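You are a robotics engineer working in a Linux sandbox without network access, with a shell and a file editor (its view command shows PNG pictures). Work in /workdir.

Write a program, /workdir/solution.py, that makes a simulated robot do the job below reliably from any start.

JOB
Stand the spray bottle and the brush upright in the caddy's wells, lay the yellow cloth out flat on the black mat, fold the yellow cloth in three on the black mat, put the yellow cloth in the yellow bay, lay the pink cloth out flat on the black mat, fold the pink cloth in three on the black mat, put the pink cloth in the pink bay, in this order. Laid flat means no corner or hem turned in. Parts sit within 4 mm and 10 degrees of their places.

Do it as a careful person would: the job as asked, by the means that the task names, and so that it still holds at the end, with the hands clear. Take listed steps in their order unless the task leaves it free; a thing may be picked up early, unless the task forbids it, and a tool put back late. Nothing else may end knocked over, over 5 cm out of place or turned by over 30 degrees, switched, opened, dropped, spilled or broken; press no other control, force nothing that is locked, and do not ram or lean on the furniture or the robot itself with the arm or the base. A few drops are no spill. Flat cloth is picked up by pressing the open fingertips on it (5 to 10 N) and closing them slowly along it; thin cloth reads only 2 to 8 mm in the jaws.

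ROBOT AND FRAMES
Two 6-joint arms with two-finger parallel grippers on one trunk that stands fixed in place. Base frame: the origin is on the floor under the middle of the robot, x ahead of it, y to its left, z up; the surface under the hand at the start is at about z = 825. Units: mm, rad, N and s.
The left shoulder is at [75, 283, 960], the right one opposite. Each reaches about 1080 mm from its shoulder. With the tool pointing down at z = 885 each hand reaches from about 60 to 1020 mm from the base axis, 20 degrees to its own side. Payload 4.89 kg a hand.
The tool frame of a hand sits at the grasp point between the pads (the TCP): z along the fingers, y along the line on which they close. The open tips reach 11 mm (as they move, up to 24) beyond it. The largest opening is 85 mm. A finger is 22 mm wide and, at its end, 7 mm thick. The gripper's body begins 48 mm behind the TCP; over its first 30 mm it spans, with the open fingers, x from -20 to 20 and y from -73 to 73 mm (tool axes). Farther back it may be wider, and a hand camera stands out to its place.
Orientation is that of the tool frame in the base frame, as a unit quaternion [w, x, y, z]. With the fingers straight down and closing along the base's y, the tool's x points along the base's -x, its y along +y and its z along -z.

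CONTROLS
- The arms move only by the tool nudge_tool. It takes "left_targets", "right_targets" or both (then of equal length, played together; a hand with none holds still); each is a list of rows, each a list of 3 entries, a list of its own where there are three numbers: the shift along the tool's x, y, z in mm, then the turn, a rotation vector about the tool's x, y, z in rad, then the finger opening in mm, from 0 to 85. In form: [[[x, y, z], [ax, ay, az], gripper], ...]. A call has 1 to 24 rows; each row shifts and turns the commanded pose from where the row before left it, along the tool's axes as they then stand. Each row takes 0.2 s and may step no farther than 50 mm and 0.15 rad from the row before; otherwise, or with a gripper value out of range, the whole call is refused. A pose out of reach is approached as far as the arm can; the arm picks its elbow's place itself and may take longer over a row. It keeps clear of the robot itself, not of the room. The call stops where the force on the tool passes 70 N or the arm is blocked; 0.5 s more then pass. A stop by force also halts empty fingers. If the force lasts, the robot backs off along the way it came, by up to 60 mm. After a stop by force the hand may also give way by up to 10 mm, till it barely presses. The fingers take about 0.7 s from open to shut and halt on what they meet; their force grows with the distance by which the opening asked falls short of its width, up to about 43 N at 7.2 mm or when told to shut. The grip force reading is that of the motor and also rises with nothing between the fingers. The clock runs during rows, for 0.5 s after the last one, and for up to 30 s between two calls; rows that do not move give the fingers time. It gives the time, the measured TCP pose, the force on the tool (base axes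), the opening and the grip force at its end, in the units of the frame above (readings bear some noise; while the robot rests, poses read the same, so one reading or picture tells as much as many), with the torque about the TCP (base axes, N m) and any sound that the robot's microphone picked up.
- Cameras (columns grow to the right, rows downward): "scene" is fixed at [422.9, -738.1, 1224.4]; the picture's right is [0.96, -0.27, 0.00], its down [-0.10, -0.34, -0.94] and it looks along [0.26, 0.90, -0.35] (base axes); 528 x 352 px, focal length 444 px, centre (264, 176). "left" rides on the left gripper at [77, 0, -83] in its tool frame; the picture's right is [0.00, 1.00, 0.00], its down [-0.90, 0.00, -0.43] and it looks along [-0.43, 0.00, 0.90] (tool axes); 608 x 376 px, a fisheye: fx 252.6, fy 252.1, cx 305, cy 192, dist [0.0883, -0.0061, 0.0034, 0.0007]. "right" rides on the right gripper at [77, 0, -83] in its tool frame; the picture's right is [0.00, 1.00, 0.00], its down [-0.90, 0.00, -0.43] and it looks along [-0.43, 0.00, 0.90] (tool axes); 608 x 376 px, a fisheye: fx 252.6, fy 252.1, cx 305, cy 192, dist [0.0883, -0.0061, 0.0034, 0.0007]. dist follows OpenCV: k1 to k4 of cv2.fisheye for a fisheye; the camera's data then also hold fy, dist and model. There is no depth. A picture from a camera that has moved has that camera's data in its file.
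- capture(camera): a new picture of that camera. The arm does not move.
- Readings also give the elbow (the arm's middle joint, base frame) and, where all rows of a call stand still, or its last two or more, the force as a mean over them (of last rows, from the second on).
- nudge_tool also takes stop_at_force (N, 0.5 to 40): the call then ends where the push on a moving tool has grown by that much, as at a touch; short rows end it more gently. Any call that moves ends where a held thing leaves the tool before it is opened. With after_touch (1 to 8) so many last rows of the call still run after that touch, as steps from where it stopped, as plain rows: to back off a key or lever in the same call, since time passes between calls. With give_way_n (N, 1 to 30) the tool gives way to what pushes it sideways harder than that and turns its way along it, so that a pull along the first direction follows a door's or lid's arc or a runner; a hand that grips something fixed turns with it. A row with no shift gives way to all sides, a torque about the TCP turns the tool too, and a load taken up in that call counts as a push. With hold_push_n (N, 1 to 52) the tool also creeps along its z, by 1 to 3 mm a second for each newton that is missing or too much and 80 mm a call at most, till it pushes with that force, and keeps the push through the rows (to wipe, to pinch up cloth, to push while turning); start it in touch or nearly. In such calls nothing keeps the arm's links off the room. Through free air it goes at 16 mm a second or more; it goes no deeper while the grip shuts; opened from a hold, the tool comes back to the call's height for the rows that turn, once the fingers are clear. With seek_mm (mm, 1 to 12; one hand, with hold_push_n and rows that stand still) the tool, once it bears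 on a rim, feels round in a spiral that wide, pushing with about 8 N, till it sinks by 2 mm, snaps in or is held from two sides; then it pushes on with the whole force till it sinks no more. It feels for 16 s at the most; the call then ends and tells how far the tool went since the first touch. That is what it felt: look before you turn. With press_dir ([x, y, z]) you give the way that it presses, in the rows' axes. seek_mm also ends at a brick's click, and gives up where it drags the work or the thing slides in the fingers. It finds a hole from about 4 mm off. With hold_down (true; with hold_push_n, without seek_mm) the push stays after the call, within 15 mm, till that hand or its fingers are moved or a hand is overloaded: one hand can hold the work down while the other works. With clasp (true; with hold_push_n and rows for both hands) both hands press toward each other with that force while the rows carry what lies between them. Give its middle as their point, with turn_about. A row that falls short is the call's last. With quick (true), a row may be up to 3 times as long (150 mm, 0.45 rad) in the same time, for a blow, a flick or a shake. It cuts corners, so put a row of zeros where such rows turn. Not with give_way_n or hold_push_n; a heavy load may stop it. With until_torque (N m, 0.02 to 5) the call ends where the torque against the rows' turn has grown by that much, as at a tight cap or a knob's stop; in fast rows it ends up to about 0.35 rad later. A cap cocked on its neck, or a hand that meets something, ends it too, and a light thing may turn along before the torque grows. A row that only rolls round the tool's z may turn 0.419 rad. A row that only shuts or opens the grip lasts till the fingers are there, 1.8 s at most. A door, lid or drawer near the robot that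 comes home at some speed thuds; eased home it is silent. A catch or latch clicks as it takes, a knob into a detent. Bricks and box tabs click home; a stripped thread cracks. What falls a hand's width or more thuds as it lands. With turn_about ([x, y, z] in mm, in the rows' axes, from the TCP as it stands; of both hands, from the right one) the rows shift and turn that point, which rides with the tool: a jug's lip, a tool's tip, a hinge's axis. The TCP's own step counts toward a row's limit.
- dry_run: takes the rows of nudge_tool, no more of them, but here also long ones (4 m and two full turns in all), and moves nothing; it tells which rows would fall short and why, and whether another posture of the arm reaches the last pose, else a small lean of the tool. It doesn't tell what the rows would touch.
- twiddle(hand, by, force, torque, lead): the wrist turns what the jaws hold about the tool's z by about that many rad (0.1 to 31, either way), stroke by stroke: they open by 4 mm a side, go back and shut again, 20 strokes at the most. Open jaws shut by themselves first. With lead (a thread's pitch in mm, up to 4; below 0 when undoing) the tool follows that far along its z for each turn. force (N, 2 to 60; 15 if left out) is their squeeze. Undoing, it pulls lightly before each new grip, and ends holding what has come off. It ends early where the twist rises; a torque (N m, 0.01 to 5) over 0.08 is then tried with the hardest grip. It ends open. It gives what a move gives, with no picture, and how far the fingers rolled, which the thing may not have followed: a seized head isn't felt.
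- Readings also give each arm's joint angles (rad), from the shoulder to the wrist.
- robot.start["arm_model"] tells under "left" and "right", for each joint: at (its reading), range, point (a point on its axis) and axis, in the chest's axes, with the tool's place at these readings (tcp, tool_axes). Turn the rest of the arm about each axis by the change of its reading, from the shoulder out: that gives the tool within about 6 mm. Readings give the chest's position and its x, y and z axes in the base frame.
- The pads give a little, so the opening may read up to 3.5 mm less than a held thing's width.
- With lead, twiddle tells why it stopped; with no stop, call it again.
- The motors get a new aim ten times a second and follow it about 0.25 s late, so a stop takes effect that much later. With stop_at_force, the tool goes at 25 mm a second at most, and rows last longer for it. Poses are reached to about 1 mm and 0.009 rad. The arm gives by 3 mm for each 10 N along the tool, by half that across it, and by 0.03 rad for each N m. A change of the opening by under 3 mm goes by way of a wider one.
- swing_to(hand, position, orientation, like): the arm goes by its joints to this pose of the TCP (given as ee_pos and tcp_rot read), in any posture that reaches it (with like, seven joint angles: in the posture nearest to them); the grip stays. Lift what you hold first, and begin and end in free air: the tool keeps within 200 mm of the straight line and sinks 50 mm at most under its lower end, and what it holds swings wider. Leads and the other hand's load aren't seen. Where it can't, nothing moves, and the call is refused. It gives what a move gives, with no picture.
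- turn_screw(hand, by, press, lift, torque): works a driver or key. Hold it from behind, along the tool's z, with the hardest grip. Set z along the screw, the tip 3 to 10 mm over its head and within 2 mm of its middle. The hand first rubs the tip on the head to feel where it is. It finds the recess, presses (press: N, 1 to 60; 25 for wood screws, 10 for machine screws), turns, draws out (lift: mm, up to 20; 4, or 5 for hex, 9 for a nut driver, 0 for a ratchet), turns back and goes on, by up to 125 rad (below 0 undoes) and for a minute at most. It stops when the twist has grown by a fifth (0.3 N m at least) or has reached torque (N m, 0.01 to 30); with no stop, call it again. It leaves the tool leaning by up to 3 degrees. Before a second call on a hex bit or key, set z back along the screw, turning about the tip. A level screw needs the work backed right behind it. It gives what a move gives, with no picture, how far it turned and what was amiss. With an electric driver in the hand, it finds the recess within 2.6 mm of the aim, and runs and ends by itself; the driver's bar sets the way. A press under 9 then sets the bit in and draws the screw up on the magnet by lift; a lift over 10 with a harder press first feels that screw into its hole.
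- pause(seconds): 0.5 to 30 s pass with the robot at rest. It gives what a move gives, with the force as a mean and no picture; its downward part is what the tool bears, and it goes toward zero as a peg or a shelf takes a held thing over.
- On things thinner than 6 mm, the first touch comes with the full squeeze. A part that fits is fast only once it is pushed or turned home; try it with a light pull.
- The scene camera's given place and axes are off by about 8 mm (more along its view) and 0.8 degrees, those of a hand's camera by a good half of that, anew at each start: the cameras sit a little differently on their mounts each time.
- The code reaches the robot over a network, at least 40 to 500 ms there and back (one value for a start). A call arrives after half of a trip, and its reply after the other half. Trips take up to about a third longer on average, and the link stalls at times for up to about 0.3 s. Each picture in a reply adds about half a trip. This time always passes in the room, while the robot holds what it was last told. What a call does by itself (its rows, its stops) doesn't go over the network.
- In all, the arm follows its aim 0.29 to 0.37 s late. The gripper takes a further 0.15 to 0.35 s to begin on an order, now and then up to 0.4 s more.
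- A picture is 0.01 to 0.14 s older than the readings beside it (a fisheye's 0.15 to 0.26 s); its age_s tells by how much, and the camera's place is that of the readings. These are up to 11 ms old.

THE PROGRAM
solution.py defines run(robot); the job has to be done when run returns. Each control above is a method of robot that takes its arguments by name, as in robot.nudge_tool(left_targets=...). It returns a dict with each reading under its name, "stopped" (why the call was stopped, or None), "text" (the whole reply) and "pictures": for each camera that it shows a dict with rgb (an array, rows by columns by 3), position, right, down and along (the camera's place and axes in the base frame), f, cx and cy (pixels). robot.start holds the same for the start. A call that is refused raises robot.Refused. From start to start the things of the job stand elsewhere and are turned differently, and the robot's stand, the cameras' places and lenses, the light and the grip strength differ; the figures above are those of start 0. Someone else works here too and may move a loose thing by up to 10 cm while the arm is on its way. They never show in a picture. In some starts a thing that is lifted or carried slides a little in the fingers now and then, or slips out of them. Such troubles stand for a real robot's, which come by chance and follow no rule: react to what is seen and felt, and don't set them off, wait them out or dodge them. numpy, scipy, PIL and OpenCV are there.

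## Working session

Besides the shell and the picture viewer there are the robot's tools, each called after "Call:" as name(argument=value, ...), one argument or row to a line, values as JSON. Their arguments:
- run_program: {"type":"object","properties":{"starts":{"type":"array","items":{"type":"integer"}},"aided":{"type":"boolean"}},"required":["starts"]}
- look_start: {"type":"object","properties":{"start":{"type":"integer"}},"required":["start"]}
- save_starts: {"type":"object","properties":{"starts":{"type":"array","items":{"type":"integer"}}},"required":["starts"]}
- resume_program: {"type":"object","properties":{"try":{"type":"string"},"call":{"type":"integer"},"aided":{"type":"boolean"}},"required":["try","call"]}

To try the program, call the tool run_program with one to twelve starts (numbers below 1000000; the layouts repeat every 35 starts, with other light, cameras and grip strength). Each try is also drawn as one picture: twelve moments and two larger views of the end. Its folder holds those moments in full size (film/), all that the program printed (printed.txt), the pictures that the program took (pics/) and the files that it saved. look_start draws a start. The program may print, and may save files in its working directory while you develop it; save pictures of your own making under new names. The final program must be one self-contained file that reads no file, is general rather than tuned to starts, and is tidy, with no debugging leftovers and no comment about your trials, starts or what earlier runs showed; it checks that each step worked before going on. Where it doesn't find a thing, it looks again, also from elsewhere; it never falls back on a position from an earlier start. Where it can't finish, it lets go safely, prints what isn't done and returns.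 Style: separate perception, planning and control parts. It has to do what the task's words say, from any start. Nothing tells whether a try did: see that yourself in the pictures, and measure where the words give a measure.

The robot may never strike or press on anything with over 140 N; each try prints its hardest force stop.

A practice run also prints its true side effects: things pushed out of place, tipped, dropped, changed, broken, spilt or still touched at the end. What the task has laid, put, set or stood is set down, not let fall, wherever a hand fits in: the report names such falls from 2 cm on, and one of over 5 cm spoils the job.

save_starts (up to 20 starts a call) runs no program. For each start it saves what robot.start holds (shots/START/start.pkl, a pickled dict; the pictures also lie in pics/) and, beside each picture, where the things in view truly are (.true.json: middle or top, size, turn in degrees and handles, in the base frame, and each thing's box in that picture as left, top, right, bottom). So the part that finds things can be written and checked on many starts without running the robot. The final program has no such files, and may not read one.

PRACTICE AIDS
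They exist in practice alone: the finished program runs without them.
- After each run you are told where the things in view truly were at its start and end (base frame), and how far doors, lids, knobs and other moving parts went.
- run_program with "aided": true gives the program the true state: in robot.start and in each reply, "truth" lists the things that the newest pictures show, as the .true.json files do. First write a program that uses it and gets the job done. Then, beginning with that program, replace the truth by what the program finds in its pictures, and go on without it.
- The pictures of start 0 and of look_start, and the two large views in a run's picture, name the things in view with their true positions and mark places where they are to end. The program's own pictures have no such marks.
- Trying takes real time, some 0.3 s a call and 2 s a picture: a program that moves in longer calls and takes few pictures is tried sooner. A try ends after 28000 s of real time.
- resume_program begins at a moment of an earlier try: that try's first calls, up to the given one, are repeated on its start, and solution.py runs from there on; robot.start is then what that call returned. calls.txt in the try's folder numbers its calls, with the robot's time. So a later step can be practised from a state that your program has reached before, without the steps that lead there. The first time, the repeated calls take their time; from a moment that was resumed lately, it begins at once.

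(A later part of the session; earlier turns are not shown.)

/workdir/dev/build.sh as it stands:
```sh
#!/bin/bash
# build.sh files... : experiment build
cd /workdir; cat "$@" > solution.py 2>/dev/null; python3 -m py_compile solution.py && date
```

```bash
cd /workdir; cat src/22_things.py | sed -n '1,110p'; cat src/31_holds.py src/42_thing_hand.py src/51_things_job.py
```

```text
# ----------------------------------------------------------------------------
# Perception: the caddy
# ----------------------------------------------------------------------------

def find_caddy(view):
    """The frame of the caddy's floor, found by its yellow and its pink bay; None if it isn't in view."""
    step, best = 4.0, (0.0, None)
    grid = square_grid((0, 0), 400, step)
    bay = tuple(int(round(s / step)) | 1 for s in BAY_SIZE)
    apart = int(round((BAYS["pink"] - BAYS["yellow"])[0] / step))
    for yaw in deg(np.arange(-90, 0, 3.0)):
        frame = Frame(np.r_[view.place[:2], TABLE_Z + CADDY_FLOOR], yaw)
        rgb, seen = view.from_above(frame, grid)
        yellow, pink = (cv2.blur(np.float32(colour_mask(rgb, colour) & seen), bay) for colour in BAYS)
        score = np.minimum(yellow[:, :-apart], pink[:, apart:]) + 0.2 * (yellow[:, :-apart] + pink[:, apart:])
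        index = np.unravel_index(np.argmax(score), score.shape)
        if score[index] > best[0]:
            best = (score[index], Frame(frame.world(grid[index] - BAYS["yellow"]), yaw))
    return fit_caddy(view, best[1]) if best[0] > 0.8 else None


def fit_caddy(view, caddy):
    """Fits the caddy's frame to the edges of the bays' floors, or of the walls that hide them."""
    rim, outward_normals = rectangle_rim(BAY_SIZE, 5.0, 8.0)
    points, normals = np.concatenate([rim + bay for bay in BAYS.values()]), np.tile(outward_normals, (2, 1))
    greyness = -cv2.GaussianBlur(np.ptp(view.rgb, axis=-1).astype(np.float32), (0, 0), 0.7)
    x = np.r_[caddy.origin[:2], caddy.yaw * 100, 0.0]

    def frame_of(x):
        return Frame([x[0], x[1], caddy.origin[2]], x[2] / 100)

    for reach in (14.0, 6.0, 3.0):
        frame = frame_of(x)
        behind_wall = ((frame.local(view.place)[:2] - points) * normals).sum(1) > 0
        h = np.where(behind_wall, WALL_HEIGHT, 0.0)
        pixels, good = find_edges(view, greyness, frame, points, normals, reach, 10.0, h)
        if min((np.abs(normals[good, k]) > 0).sum() for k in (0, 1)) < 20:
            return None
        at = view.on_plane(pixels[good], frame.origin[2] + h[good, None])

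        def misses(x):
            return ((frame_of(x).local(at)[:, :2] - points[good]) * normals[good]).sum(1) - x[3]
        x = least_squares(lambda x: np.r_[misses(x), x[3]], x, loss="cauchy", f_scale=reach / 4).x
    DEBUG_caddy(misses(x), normals[good], points[good], x[3])
    return frame_of(x) if np.median(np.abs(misses(x))) < 1.2 else None


def find_well(view, caddy, thing):
    """The middle of the floor of a thing's well, found by the bore's bright rim; None if that isn't seen."""
    normals = direction(deg(np.arange(0, 360, 10.0))).T
    circle = np.r_[thing.well, thing.bore / 2]
    for reach in (4.0, 2.0):
        pixels, good = find_edges(view, view.grey(), caddy, circle[:2] + circle[2] * normals, normals, reach, 6.0, WELL_DEPTH)
        if good.sum() < 20:
            return None
        at = caddy.local(view.on_plane(pixels[good], caddy.origin[2] + WELL_DEPTH))[:, :2]
        circle = least_squares(lambda c: norm(at - c[:2]) - c[2], circle, loss="cauchy", f_scale=0.5).x
    DEBUG_well(thing, circle, good)
    return caddy.world(circle[:2]) if abs(circle[2] - thing.bore / 2) < 1.5 else None


# ----------------------------------------------------------------------------
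# Perception: the bottle and the brush
# ----------------------------------------------------------------------------

# Each is a stack of cylinders (from, to, radius, shade) with a well in the caddy's frame.
BLUE, DARK, PALE = (1.0, 0.0), (0.0, 1.0), (0.0, 0.0)
Thing = namedtuple("Thing", "name parts width length well bore")
BOTTLE = Thing("spray bottle", ((0, 20, 17.0, PALE), (20, 70, 17.0, BLUE), (70, 80, 17.0, PALE), (80, 86, 11.0, PALE),
                                (86, 113, 9.3, BLUE)), 34.0, 114.0, np.array([-60.0, -144.0]), 35.5)
BRUSH = Thing("brush", ((0, 51, 7.5, BLUE), (51, 64, 7.5, PALE), (64, 73, 7.8, DARK), (73, 83, 9.0, DARK)),
              15.0, 85.0, np.array([60.0, -144.0]), 16.5)
THINGS = (BOTTLE, BRUSH)

# Where a thing is: the middle of its foot, the way to its head, and how well the pictures agree (0 to 1).
Sighting = namedtuple("Sighting", "foot axis match", defaults=(0.0,))


class Shades:
    """How blue and how dark each pixel of a view is, to compare with a thing's outline."""

    def __init__(self, view):
        rgb = view.rgb.astype(np.float32)
        least = rgb.min(-1)
        rgb /= np.median(rgb[(least >= np.percentile(least, 75)) & (least <= np.percentile(least, 95))], 0)
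        red, green, blue = np.moveaxis(rgb, -1, 0)
        blueness = np.clip(((blue - np.maximum(red, 0.7 * green)) / (blue + red + 0.2) - 0.1) / 0.2, 0, 1)
        darkness = np.clip((0.55 - rgb.max(-1)) / 0.2, 0, 1) * (1 - blueness)
        rows, cols = np.indices(blueness.shape)
        self.view, self.maps, self.seen = view, np.dstack([blueness, darkness]), view.sees(np.dstack([cols, rows]))

    def blue_patches(self):
        """The middle pixels of the patches of blue."""
        _, _, sizes, middles = cv2.connectedComponentsWithStats(np.uint8((self.maps[..., 0] > 0.5) & self.seen))
        return [middle for middle, size in zip(middles[1:], sizes[1:, cv2.CC_STAT_AREA]) if 15 < size < 9000]

    def _draw(self, thing, sighting, hidden_up_to):
        """A thing's shades and cover in a window of the picture, and that window."""
        foot, axis = sighting.foot, sighting.axis
        across = unit(np.cross(axis, [0.6, 0.0, 0.8]))
        ring = direction(deg(np.arange(0, 360, 15.0))).T @ np.array([across, np.cross(axis, across)])
        eye = (self.view.place - foot) @ axis
        parts = sorted(((max(low, hidden_up_to), high, radius, shade) for low, high, radius, shade in thing.parts
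                        if high > hidden_up_to), key=lambda part: -abs((part[0] + part[1]) / 2 - eye))
        hulls = [self.view.project(np.concatenate([foot + end * axis + radius * ring for end in (low, high)]))
                 for low, high, radius, _ in parts]
        size = np.array(self.seen.shape[::-1])
        low, high = (np.clip(np.int32(edge), 0, size) for edge in (np.min(hulls, (0, 1)) - 5, np.max(hulls, (0, 1)) + 6))


# ----------------------------------------------------------------------------
# Planning: how the left hand holds the bottle and the brush
# ----------------------------------------------------------------------------

# A hold on a standing thing: the fingertips' height on it, the fingers' angle to it (below 0 with the
# camera on the upper side), and the opening that the hand comes with.
Hold = namedtuple("Hold", "height tilt opening")
HOLDS = {BOTTLE.name: [Hold(48.0, deg(tilt), 70.0) for tilt in (0, -20, -30)],
         BRUSH.name: [Hold(36.0, deg(tilt), 50.0) for tilt in (-30, -36, -42)]}
RIGHTING_TILT = deg(45)
CLEAR = 140.0                   # height at which the fingers pass over everything on the table
YAWS = deg(np.arange(-360, 361, 10.0))


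def holding_pose(hold, foot, yaw):
    """The hand's pose with that hold on a thing that stands on foot."""
    lean = hold.tilt * direction(yaw)
    return Pose(foot + np.r_[8 * lean, hold.height], yaw, hold.opening, lean)


def raised(pose, by):
    return pose._replace(p=pose.p + by * UP)


class HoldPlanner:
    """Chooses holds and headings that the left arm reaches, with the most room round the hand."""

    def __init__(self, obstacles):
        self.obstacles = obstacles

    def _room(self, thing, pose):
        """The room round a pose and over it, as far as that matters; None if it is out of reach."""
        if all(in_roll_range(LEFT, p.p, p.yaw) and reaches(LEFT, p.p, p.lean) for p in (pose, raised(pose, 60.0))):
            return min(self.obstacles.room(LEFT, pose, thing.name), 18.0)
        return None

    def _best_yaw(self, thing, hold, foot, liking):
        options = [(self._room(thing, holding_pose(hold, foot, yaw)), yaw) for yaw in YAWS]
        options = [(room + liking(yaw), yaw) for room, yaw in options if room is not None and room > 0]
        return max(options, default=(None, None))[1]

    def placing(self, thing, foot, holds):
        """The first of these holds, with its yaw, in which the thing can be stood on a place."""
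        for hold in holds:
            yaw = self._best_yaw(thing, hold, foot, lambda yaw: -2 * abs(yaw - arm_heading(LEFT, foot)))
            if yaw is not None:
                return hold, yaw
        raise Failed(f"the {thing.name}'s place is out of reach")

    def picking(self, thing, hold, foot, later_yaw, heaps):
        """The yaw at which to take a standing thing, with the fingers off the heaps of cloth."""
        def liking(yaw):
            cloth = room_among(heaps, *hand_balls(LEFT, holding_pose(hold, foot, yaw)))
            return 0.5 * min(cloth, 10.0) - 1.5 * abs(yaw - later_yaw)
        yaw = self._best_yaw(thing, hold, foot, liking)
        if yaw is None:
            raise Failed(f"the {thing.name} stands out of reach")
        return yaw

    def across(self, thing, sighting, tilt):
        """The pose in which to take a lying thing, with the fingers tilted toward its foot."""
        p = sighting.foot + 0.45 * thing.length * sighting.axis + (2 + 11 * np.sin(tilt) - thing.width / 2) * UP
        middle = arm_heading(LEFT, p)
        off = wrap(heading(sighting.axis) - middle, 0.0, 2 * np.pi if tilt else np.pi)
        yaw = middle + np.clip(off, -ROLL_RANGE, ROLL_RANGE)
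        lean = -tilt * direction(yaw) if tilt else lean_to_reach(LEFT, p, direction(yaw))
        return Pose(p, yaw, thing.width + 26.0, lean)

    def can_right(self, thing, sighting):
        """Whether a lying thing can be taken so that a quarter turn of the wrist stands it up."""
        pose = self.across(thing, sighting, RIGHTING_TILT)
        return reaches(LEFT, raised(pose, 130.0).p, pose.lean) and self.obstacles.room(LEFT, pose, thing.name) > -2

    def carrying(self, thing, hold, start, end, heaps):
        """The lowest clear way that keeps a thing upright from one foot and yaw to another."""
        steps = np.linspace(0, 1, int(norm(end[0] - start[0]) / 25 + abs(end[1] - start[1]) / ROW_TURN / 2) + 2)
        for lift in (50.0, 70.0, 100.0, 135.0):
            feet = [np.r_[start[0][:2] * (1 - t) + end[0][:2] * t, TABLE_Z + lift] for t in steps]
            poses = [holding_pose(hold, foot, start[1] * (1 - t) + end[1] * t) for foot, t in zip(feet, steps)]
            loads = [thing_balls(thing, foot, UP) for foot in feet]
            if min([self.obstacles.room(LEFT, pose, thing.name) for pose in poses[1:-1]]
                   + [self.obstacles.room_for(*load, thing.name) for load in loads]
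                   + [room_among(heaps, *load) for load in loads]) > 8.0:
                break
        return [pose._replace(grip=0.0) for pose in poses]


# ----------------------------------------------------------------------------
# Control: handling the bottle and the brush
# ----------------------------------------------------------------------------

class ThingHand(Bench):
    """The left hand as it takes a thing, carries it and stands it down."""

    def has(self, thing):
        return thing.width - 4.5 < self.hands.width(LEFT) < thing.width + 4.5

    def over(self, pose):
        """Goes to where the hand looks down on a pose from above everything."""
        above = Pose(np.r_[pose.p[:2] - 35 * direction(pose.yaw), self.mat.origin[2] + CLEAR], pose.yaw, OPEN, UPRIGHT)
        self.travel({LEFT: within_reach(LEFT, above)})

    def reach_down(self, pose):
        """Lowers the open hand to a pose. False if it met something on the way."""
        self.hands.move({LEFT: [pose._replace(p=np.r_[pose.p[:2], self.hands.aim[LEFT].p[2]])]})
        return self.hands.move({LEFT: pose}, step=6.0, stop_at_force=6.0)

    def shut_on(self, thing):
        opening = self.hands.aim[LEFT].grip
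        self.hands.move({LEFT: [Pose(grip=w) for w in np.linspace(opening, thing.width - 8, 6)] + [Pose(grip=0.0)]}, rest=2)
        say(self.hands, ' shut', LEFT)
        return self.has(thing)

    def carry(self, thing, poses):
        """Goes through poses. False if the thing has left the fingers."""
        self.hands.move({LEFT: poses}, step=30.0)
        say(self.hands, ' carried', LEFT)
        return self.has(thing)

    def lower(self, seated, from_height):
        """Lowers the load to a touch on its way to a pose; tells how high over that the hand ended."""
        self.hands.move({LEFT: raised(seated, from_height)}, step=15.0, rest=2)
        miss = self.hands.pos(LEFT) - raised(seated, from_height).p
        self.hands.aim[LEFT] = self.hands.aim[LEFT]._replace(p=self.hands.pos(LEFT))
        log('   miss', miss.round(1))
        self.hands.move({LEFT: [raised(seated, from_height - 2), raised(seated, -5.0)]}, step=2.2, stop_at_force=3.0)
        log('   lowered', (self.hands.pos(LEFT) - seated.p).round(1), self.hands.force(LEFT), self.hands.reading['stopped'])
        return (self.hands.pos(LEFT) - seated.p)[2]

    def insert(self, thing, seated):
        """Stands the load in a well: from the rim, by a light push and then by feeling round. True if it is in."""
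        hands = self.hands
        height = self.lower(seated, WELL_DEPTH + 15.0)
        for rows, options in ((14, {}), (4, {"seek_mm": 4.0})):
            if height > WELL_DEPTH - 5 and self.has(thing):
                hands.press({LEFT: [hands.aim[LEFT]] * rows}, 5.0, **options)
                height = (hands.pos(LEFT) - seated.p)[2]
                log('   pushed', options, (hands.pos(LEFT) - seated.p).round(1), hands.force(LEFT))
        if 2.0 < height <= WELL_DEPTH - 5:
            hands.move({LEFT: raised(hands.aim[LEFT], -height - 3)}, step=2.2, stop_at_force=6.0)
            log('   sunk', (hands.pos(LEFT) - seated.p).round(1), hands.force(LEFT))
        return (hands.pos(LEFT) - seated.p)[2] < WELL_DEPTH / 2

    def let_go(self, thing, opening):
        """Eases off the push, opens the fingers and rises clear."""
        hands = self.hands
        eased = Pose(hands.pos(LEFT) + 0.3 * UP)
        hands.move({LEFT: [eased] + [Pose(grip=w) for w in np.linspace(thing.width - 4, opening, 6)]}, rest=2)
        self.rise()

    def rise(self):
        aim = self.hands.aim[LEFT]
        self.hands.move({LEFT: within_reach(LEFT, raised(aim, max(CLEAR - self.where(LEFT)[2], 0.0)))}, step=20.0)


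# ----------------------------------------------------------------------------
# The job: the bottle and the brush into their wells
# ----------------------------------------------------------------------------

GOOD_MATCH, MOST_TRIES = 0.55, 7
# Where the left hand stands to look for them, and the way it looks.
LOOKOUTS = (((-90, 300), U), ((-90, 140), U), ((-90, 400), U), ((60, 300), U), ((-60, -20), U), ((0, 230), V),
            ((120, 100), U), ((0, 380), -V), ((100, -40), U))
SPARE_PLACE, FAR_ASIDE = (20.0, 20.0), (240.0, -420.0)


class ThingsJob:
    def __init__(self, scene):
        self.scene, self.hands, self.mat, self.obstacles = scene, scene.hands, scene.mat, scene.obstacles
        self.work, self.planner = ThingHand(scene.hands, scene.mat), HoldPlanner(scene.obstacles)
        self.sightings, self.heaps = {}, np.zeros((0, 4))

    # Looking

    def _note(self, thing, sighting):
        self.sightings[thing.name] = sighting
        self.obstacles.note(thing, sighting)

    def _spot(self, view):
        """Notes the things that a view shows; gives their sightings by name."""
        shades, seen = Shades(view), {}
        for thing in THINGS:
            sighting = find_thing(shades, thing, self.scene.floor_at)
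            if sighting and sighting.match > GOOD_MATCH:
                seen[thing.name] = sighting
                self._note(thing, sighting)
                shades.strike_off(thing, sighting)
            log('   spot', thing.name, sighting and (sighting.foot.round(1), sighting.axis.round(2), round(sighting.match, 2)))
        return seen

    def _note_heaps(self, view):
        outlines = [find_cloth(view, self.mat, colour, lambda u, v: v > MAT_SIDE / 2 + 50 * (u > 150), (60, 300), h=12.0)
                    for colour in DYES]
        rims = [self.mat.world(outline.points[::12])[:, :2] for outline in outlines if outline]
        if rims:
            self.heaps = np.array([(x, y, TABLE_Z + 45, 2.0) for x, y in np.concatenate(rims)])

    def _search(self, thing):
        """Looks for a thing from one place after another, till it and all others are found."""
        found = None
        for k, (place, look) in enumerate(LOOKOUTS):
            pose = Pose(self.mat.world(place, 240.0), self.mat.yaw + heading(look), OPEN, UPRIGHT)
            self.work.alone(LEFT, within_reach(LEFT, pose))
            view = self.hands.look(LEFT)
            if k == 0:
                self._note_heaps(view)
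            found = self._spot(view).get(thing.name, found)
            if found and (len(self.sightings) == len(THINGS) or k >= 2):
                return found
        raise Failed(f"the {thing.name} was not found")

    def _still_there(self, thing, sighting, shades):
        """The sighting made exact with one more picture; None if that shows the thing gone from there."""
        shades.append(Shades(self.hands.look(LEFT)))
        near = refine(shades[-1:], thing, sighting, 2.0, 0.5)
        log('   near', near.foot.round(1), round(near.match, 2))
        if near.match < 0.35:
            return None
        return refine(shades, thing, near, 1.0, 0.125) if norm(near.foot - sighting.foot) < 4 else near

    def _lean_in_well(self, thing, view):
        """How far a thing leans in its well; None if it isn't there."""
        shades, foot = Shades(view), self.obstacles.caddy.world(thing.well)
        tilt, match = climb(lambda x: shades.match(thing, Sighting(foot, unit(np.r_[x, 100.0])), WELL_DEPTH + 8),
                            (0.0, 0.0), 4.0, 0.5)
        log('   inwell', thing.name, tilt, round(match, 2))
        return np.arctan(norm(tilt) / 100) if match > 0.45 else None

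    # Doing

    def stand_in_well(self, thing):
        for _ in range(MOST_TRIES):
            view = self.scene.measure_caddy()
            caddy, lean = self.obstacles.caddy, self._lean_in_well(thing, view)
            if lean is not None and lean < deg(7):
                self._note(thing, Sighting(caddy.world(thing.well), UP))
                return
            well = find_well(view, caddy, thing)
            well = caddy.world(thing.well) if well is None else well
            sighting = self._search(thing) if lean is None else Sighting(well, UP)
            if sighting.axis[2] > 0.5:
                self._move_to_well(thing, sighting, well)
            elif self.planner.can_right(thing, sighting):
                self._stand_up(thing, sighting)
            else:
                self._lay_handy(thing, sighting)
        raise Failed(f"the {thing.name} could not be stood in its well")

    def _take(self, thing, sighting, pose_for):
        """Grips a thing, looking again over it and beside it. Gives its last sighting; None if it has none."""
        work, shades = self.work, []
        work.over(pose_for(sighting))
        sighting = self._still_there(thing, sighting, shades)
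        if sighting is None:
            return None
        self._note(thing, sighting)
        pose = pose_for(sighting)
        arrived = work.reach_down(pose)
        sighting = self._still_there(thing, sighting, shades) or sighting
        if arrived and norm(pose_for(sighting).p - pose.p) < 5 and work.shut_on(thing):
            return sighting
        work.let_go(thing, pose.grip)
        return None

    def _move_to_well(self, thing, sighting, well):
        work, planner = self.work, self.planner
        hold, end_yaw = planner.placing(thing, well, HOLDS[thing.name])
        yaw = planner.picking(thing, hold, sighting.foot, end_yaw, self.heaps)
        log('PICK', thing.name, sighting.foot.round(1), np.degrees([hold.tilt, yaw, end_yaw]).round())
        sighting = self._take(thing, sighting, lambda seen: holding_pose(hold, seen.foot, yaw))
        if sighting is None:
            return
        ahead = (holding_pose(hold, sighting.foot, yaw).p - self.hands.pos(LEFT))[:2] @ direction(yaw)
        log('   ahead %.1f' % ahead, sighting.foot.round(1))
        well = well - np.r_[ahead * direction(end_yaw), 0.0]
        if DEBUG_drop(self, thing, hold, sighting, yaw): return
        if work.carry(thing, planner.carrying(thing, hold, (sighting.foot, yaw), (well, end_yaw), self.heaps)):
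            if not work.insert(thing, holding_pose(hold, well, end_yaw)._replace(grip=0.0)) and work.has(thing):
                self._stand_aside(thing, hold, well, end_yaw)
        work.let_go(thing, thing.width + 22)

    def _stand_aside(self, thing, hold, foot, yaw):
        """Takes the held thing to a free place on the mat and lowers it there."""
        spare = self.mat.world(SPARE_PLACE)
        end_yaw = self.planner.placing(thing, spare, [hold])[1]
        if self.work.carry(thing, self.planner.carrying(thing, hold, (foot, yaw), (spare, end_yaw), self.heaps)):
            self.work.lower(holding_pose(hold, spare, end_yaw)._replace(grip=0.0), 25.0)

    def _stand_up(self, thing, sighting):
        """Takes a thing that lies, turns it upright and stands it on the mat."""
        log('RIGHTING', thing.name, sighting.foot.round(), sighting.axis.round(2))
        self.work.travel({RIGHT: self.work.parked(RIGHT)._replace(p=self.mat.world(FAR_ASIDE, 200.0))})
        if self._take(thing, sighting, lambda seen: self.planner.across(thing, seen, RIGHTING_TILT)):
            lifted = raised(self.hands.aim[LEFT], 130.0)
            hold = Hold(0.45 * thing.length, RIGHTING_TILT, thing.width + 26.0)
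            if self.work.carry(thing, [lifted, lifted._replace(lean=-lifted.lean)]):
                self._stand_aside(thing, hold, lifted.p, lifted.yaw)
            self.work.let_go(thing, hold.opening)

    def _lay_handy(self, thing, sighting):
        """Takes a thing that lies awkwardly and lays it on the mat, across the arm's way."""
        log('HANDY', thing.name, sighting.foot.round(), sighting.axis.round(2))
        if self._take(thing, sighting, lambda seen: self.planner.across(thing, seen, 0.0)):
            aim, spare = self.hands.aim[LEFT], self.mat.world(SPARE_PLACE, 2.0)
            yaw = arm_heading(LEFT, spare) + np.copysign(np.pi / 2, aim.yaw - arm_heading(LEFT, aim.p))
            laid = Pose(spare, yaw, 0.0, turned(aim.lean, yaw - aim.yaw))
            if self.work.carry(thing, [raised(aim, CLEAR), raised(laid, CLEAR)]):
                self.work.lower(laid, 20.0)
            self.work.let_go(thing, thing.width + 26.0)
```

```bash
cd /workdir; ls runs/018_start1115/pics | grep png | tr '\n' ' ' | cut -c1-900; echo; ls runs/018_start1119/pics | grep png | tr '\n' ' '| cut -c1-900; echo; awk '$1>50 && $1<62' runs/018_start1115/follow.txt | cut -c1-110; sed -n '18,28p' runs/018_start1115/calls.txt | cut -c1-200; sed -n '110,180p' src/22_things.py
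```

```text
000_left.png 000_right.png 000_scene.png 003_left.png 006_left.png 008_right.png 011_right.png 014_right.png 016_left.png 019_left.png 023_left.png 031_right.png 034_left.png 037_left.png 039_left.png 042_left.png 046_left.png 051_right.png 054_left.png 057_left.png 059_left.png 062_left.png 066_left.png 071_right.png 073_left.png 076_left.png 078_left.png 081_left.png 085_left.png 090_right.png 092_left.png 094_left.png 097_left.png 099_left.png 103_left.png 107_right.png 110_left.png 112_left.png 114_left.png 117_left.png 120_left.png 125_right.png 127_left.png 129_left.png 132_left.png 134_left.png 137_left.png 

000_left.png 000_right.png 000_scene.png 003_left.png 006_left.png 008_right.png 011_right.png 014_right.png 016_left.png 019_left.png 021_left.png 025_left.png 040_right.png 042_right.png 044_left.png 048_left.png 051_left.png 055_left.png 063_right.png 065_left.png 068_left.png 070_left.png 072_left.png 075_left.png 077_right.png 080_left.png 082_left.png 084_left.png 087_left.png 089_left.png 092_right.png 094_left.png 096_left.png 099_left.png 101_left.png 103_left.png 106_right.png 108_left.png 110_left.png 113_left.png 115_left.png 117_left.png 120_left.png 123_left.png 128_right.png 130_left.png 133_left.png 135_left.png 137_left.png 139_left.png 143_left.png 148_right.png 150_left.png 152_left.png 154_left.png 156_left.png 159_left.png 161_left.png 164_left.png 

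51.2 left err [0.1 0.  0.3] askew 0.003 laststep 0 F [-0.7  0.  -0.6] {} False
57.4 left err [1.4 0.2 1.2] askew 0.005 laststep 23 F [-0.9 -0.5  0.6] {} False
60.8 left err [ 0.2  0.1 -0.3] askew 0.005 laststep 0 F [-0.4  0.2 -0.6] {} False
18 51.2 s nudge_tool
19 57.4 s nudge_tool
20 60.8 s nudge_tool
21 63.0 s nudge_tool
22 67.3 s nudge_tool
23 67.5 s capture
24 71.1 s nudge_tool
25 71.3 s capture
26 76.4 s nudge_tool
27 76.6 s capture
28 80.4 s nudge_tool
        low, high = (np.clip(np.int32(edge), 0, size) for edge in (np.min(hulls, (0, 1)) - 5, np.max(hulls, (0, 1)) + 6))
        if (high - low).min() < 4:
            return None, None
        fine = np.zeros((*(high - low)[::-1] * 4, 3), np.float32)
        for hull, part in zip(hulls, parts):
            cv2.fillConvexPoly(fine, cv2.convexHull(np.int32(((hull - low) * 4 + 1.5) * 16)), (*part[3], 1.0), shift=4)
        drawn = cv2.GaussianBlur(cv2.resize(fine, tuple(map(int, high - low)), interpolation=cv2.INTER_AREA), (0, 0), 0.7)
        return drawn, np.s_[low[1]:high[1], low[0]:high[0]]

    def match(self, thing, sighting, hidden_up_to=0.0):
        """How well the picture shows the thing at that place, from 0 to 1."""
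        drawn, window = self._draw(thing, sighting, hidden_up_to)
        if drawn is None:
            return 0.0
        wanted, cover, shown = drawn[..., :2], drawn[..., 2], self.maps[window]
        seen = self.seen[window][..., None]
        near = cv2.dilate(cover, disc(3))
        weight = np.dstack([near, 0.8 * cover + 0.2 * near]) * seen
        both, either = ((weight * join(wanted, shown)).sum((0, 1)) for join in (np.minimum, np.maximum))
        amount = (wanted * seen).sum((0, 1))
        worst = (both / (either + 1))[amount > 0.2 * amount.max()].min(initial=1.0)
        in_view = amount.sum() / (wanted.sum() + 1)
        return (both.sum() / (either.sum() + 5) * worst) ** 0.5 * min(1.0, in_view / 0.6)

    def strike_off(self, thing, sighting):
        """Leaves out the pixels of a thing that is known, so that it isn't taken for another."""
        drawn, window = self._draw(thing, sighting, 0.0)
        if drawn is not None:
            self.seen[window] &= cv2.dilate(drawn[..., 2], disc(2)) < 0.3


def climb(score, start, first_step, last_step):
    """The best point near start, by ever smaller steps along each axis."""
    best, value, step = np.array(start, float), score(np.array(start, float)), first_step
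    steps = np.r_[np.eye(len(best)), -np.eye(len(best))]
    while step >= last_step:
        tries = [(score(point), point) for point in best + step * steps]
        better, point = max(tries, key=lambda option: option[0])
        if better > value:
            best, value = point, better
        else:
            step /= 2
    return best, value


def refine(shades, thing, sighting, first_step=4.0, last_step=0.25):
    """The sighting, shifted on the table (and turned, if it lies) to agree best with these views."""
    def moved(x):
        turn = spin(x[2] / thing.length * 2) if len(x) > 2 else np.eye(3)
        half = sighting.axis * thing.length / 2
        return Sighting(sighting.foot + np.r_[x[:2], 0.0] + half - turn @ half, turn @ sighting.axis)
    x, match = climb(lambda x: np.mean([s.match(thing, moved(x)) for s in shades]),
                     np.zeros(2 if sighting.axis[2] > 0.5 else 3), first_step, last_step)
    return moved(x)._replace(match=match)


def find_thing(shades, thing, floor_at):
    """The best sighting of a thing, standing or lying; floor_at(p) is the table's height, None off it."""
    guesses = []
    for pixel in shades.blue_patches():
        for low, high, _, shade in thing.parts:
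            for axis in [UP] + [np.r_[direction(a), 0.0] for a in deg(np.arange(0, 360, 20.0))] if shade == BLUE else []:
                rise = (low + high) / 2 if axis[2] else thing.width / 2
                floor = floor_at(shades.view.on_plane(pixel, TABLE_Z + rise))
                if floor is not None:
                    guess = Sighting(shades.view.on_plane(pixel, floor + rise) - (low + high) / 2 * axis, axis)
                    guesses.append(guess._replace(match=shades.match(thing, guess)))
    guesses.sort(key=lambda guess: -guess.match)
    best = [g for g in guesses if g.axis[2]][:3] + [g for g in guesses if not g.axis[2]][:2]
    return max((refine([shades], thing, guess, last_step=1.0) for guess in best),
               key=lambda sighting: sighting.match + 0.05 * sighting.axis[2], default=None)
```

```bash
cd /workdir && ls && wc -l src/*.py dev/*.py && cat dev/b.sh && ls old old/src4 runs | head -150
```

```text
__pycache__
dev
old
pics
runs
shots
solution.py
src
start0
   112 src/10_geometry.py
   169 src/20_camera.py
   205 src/21_cloth.py
   180 src/22_things.py
   107 src/30_arms.py
    87 src/31_holds.py
   228 src/32_grips.py
   111 src/40_control.py
    60 src/41_bench.py
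    68 src/42_thing_hand.py
   230 src/43_cloth_hands.py
    64 src/50_scene.py
   156 src/51_things_job.py
   221 src/52_cloth_job.py
    13 dev/after.py
     9 dev/bays.py
    37 dev/cam.py
    80 dev/dbg.py
    33 dev/e1.py
    16 dev/e10.py
    21 dev/e11.py
    20 dev/e12.py
    38 dev/e13.py
    17 dev/e2.py
    38 dev/e3.py
    51 dev/e4.py
    53 dev/e5.py
    19 dev/e6.py
    28 dev/e7.py
    51 dev/e8.py
   135 dev/e9.py
     8 dev/ed.py
    92 dev/fake.py
    66 dev/lib0.py
    84 dev/lib1.py
    14 dev/load.py
    12 dev/mont.py
    10 dev/pick.py
    15 dev/pinchstat.py
     8 dev/snaps.py
    16 dev/summ.py
     9 dev/summ2.py
    12 dev/t1.py
     4 dev/t2.py
    12 dev/t3.py
    12 dev/tops.py
    37 dev/x1.py
    61 dev/x2.py
    31 dev/x3.py
   124 dev/x4.py
    11 dev/x5.py
  3295 total
#!/bin/bash
cd /workdir; dev/build.sh src/[0-9]*.py "$@"
old:
src1
src2
src3
src4

old/src4:
10_geometry.py
20_camera.py
21_cloth.py
22_things.py
30_arms.py
31_holds.py
32_grips.py
40_control.py
41_bench.py
42_thing_hand.py
43_cloth_hands.py
50_scene.py
51_things_job.py
52_cloth_job.py

runs:
003_start3
004_start0
005_start0
006_start15
006_start42
006_start7
007_start112
007_start147
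007_start182
007_start42
007_start7
007_start77
008_start112
008_start42
008_start7
008_start77
009_start112
009_start42
009_start7
009_start77
010_start112
010_start147
010_start182
010_start42
010_start7
010_start77
011_start42
012_start112
012_start42
012_start7
012_start77
013_start112
013_start147
013_start182
013_start42
013_start7
013_start77
014_start112
014_start147
014_start182
014_start217
014_start252
014_start287
014_start322
014_start357
014_start392
014_start42
014_start7
014_start77
015_start112
015_start147
015_start182
015_start217
015_start252
015_start287
015_start322
015_start357
015_start392
015_start42
015_start7
015_start77
016_start1000
016_start1001
016_start1002
016_start1003
016_start1004
016_start1005
016_start1008
016_start1012
016_start1021
016_start1026
016_start1027
016_start1033
017_start1051
017_start1052
017_start1053
017_start1055
017_start1059
017_start1061
017_start1063
017_start1066
017_start1069
017_start1073
017_start1078
017_start1083
018_start1089
018_start1093
018_start1095
018_start1099
018_start1100
018_start1102
018_start1111
018_start1112
018_start1114
018_start1115
018_start1116
018_start1119
```

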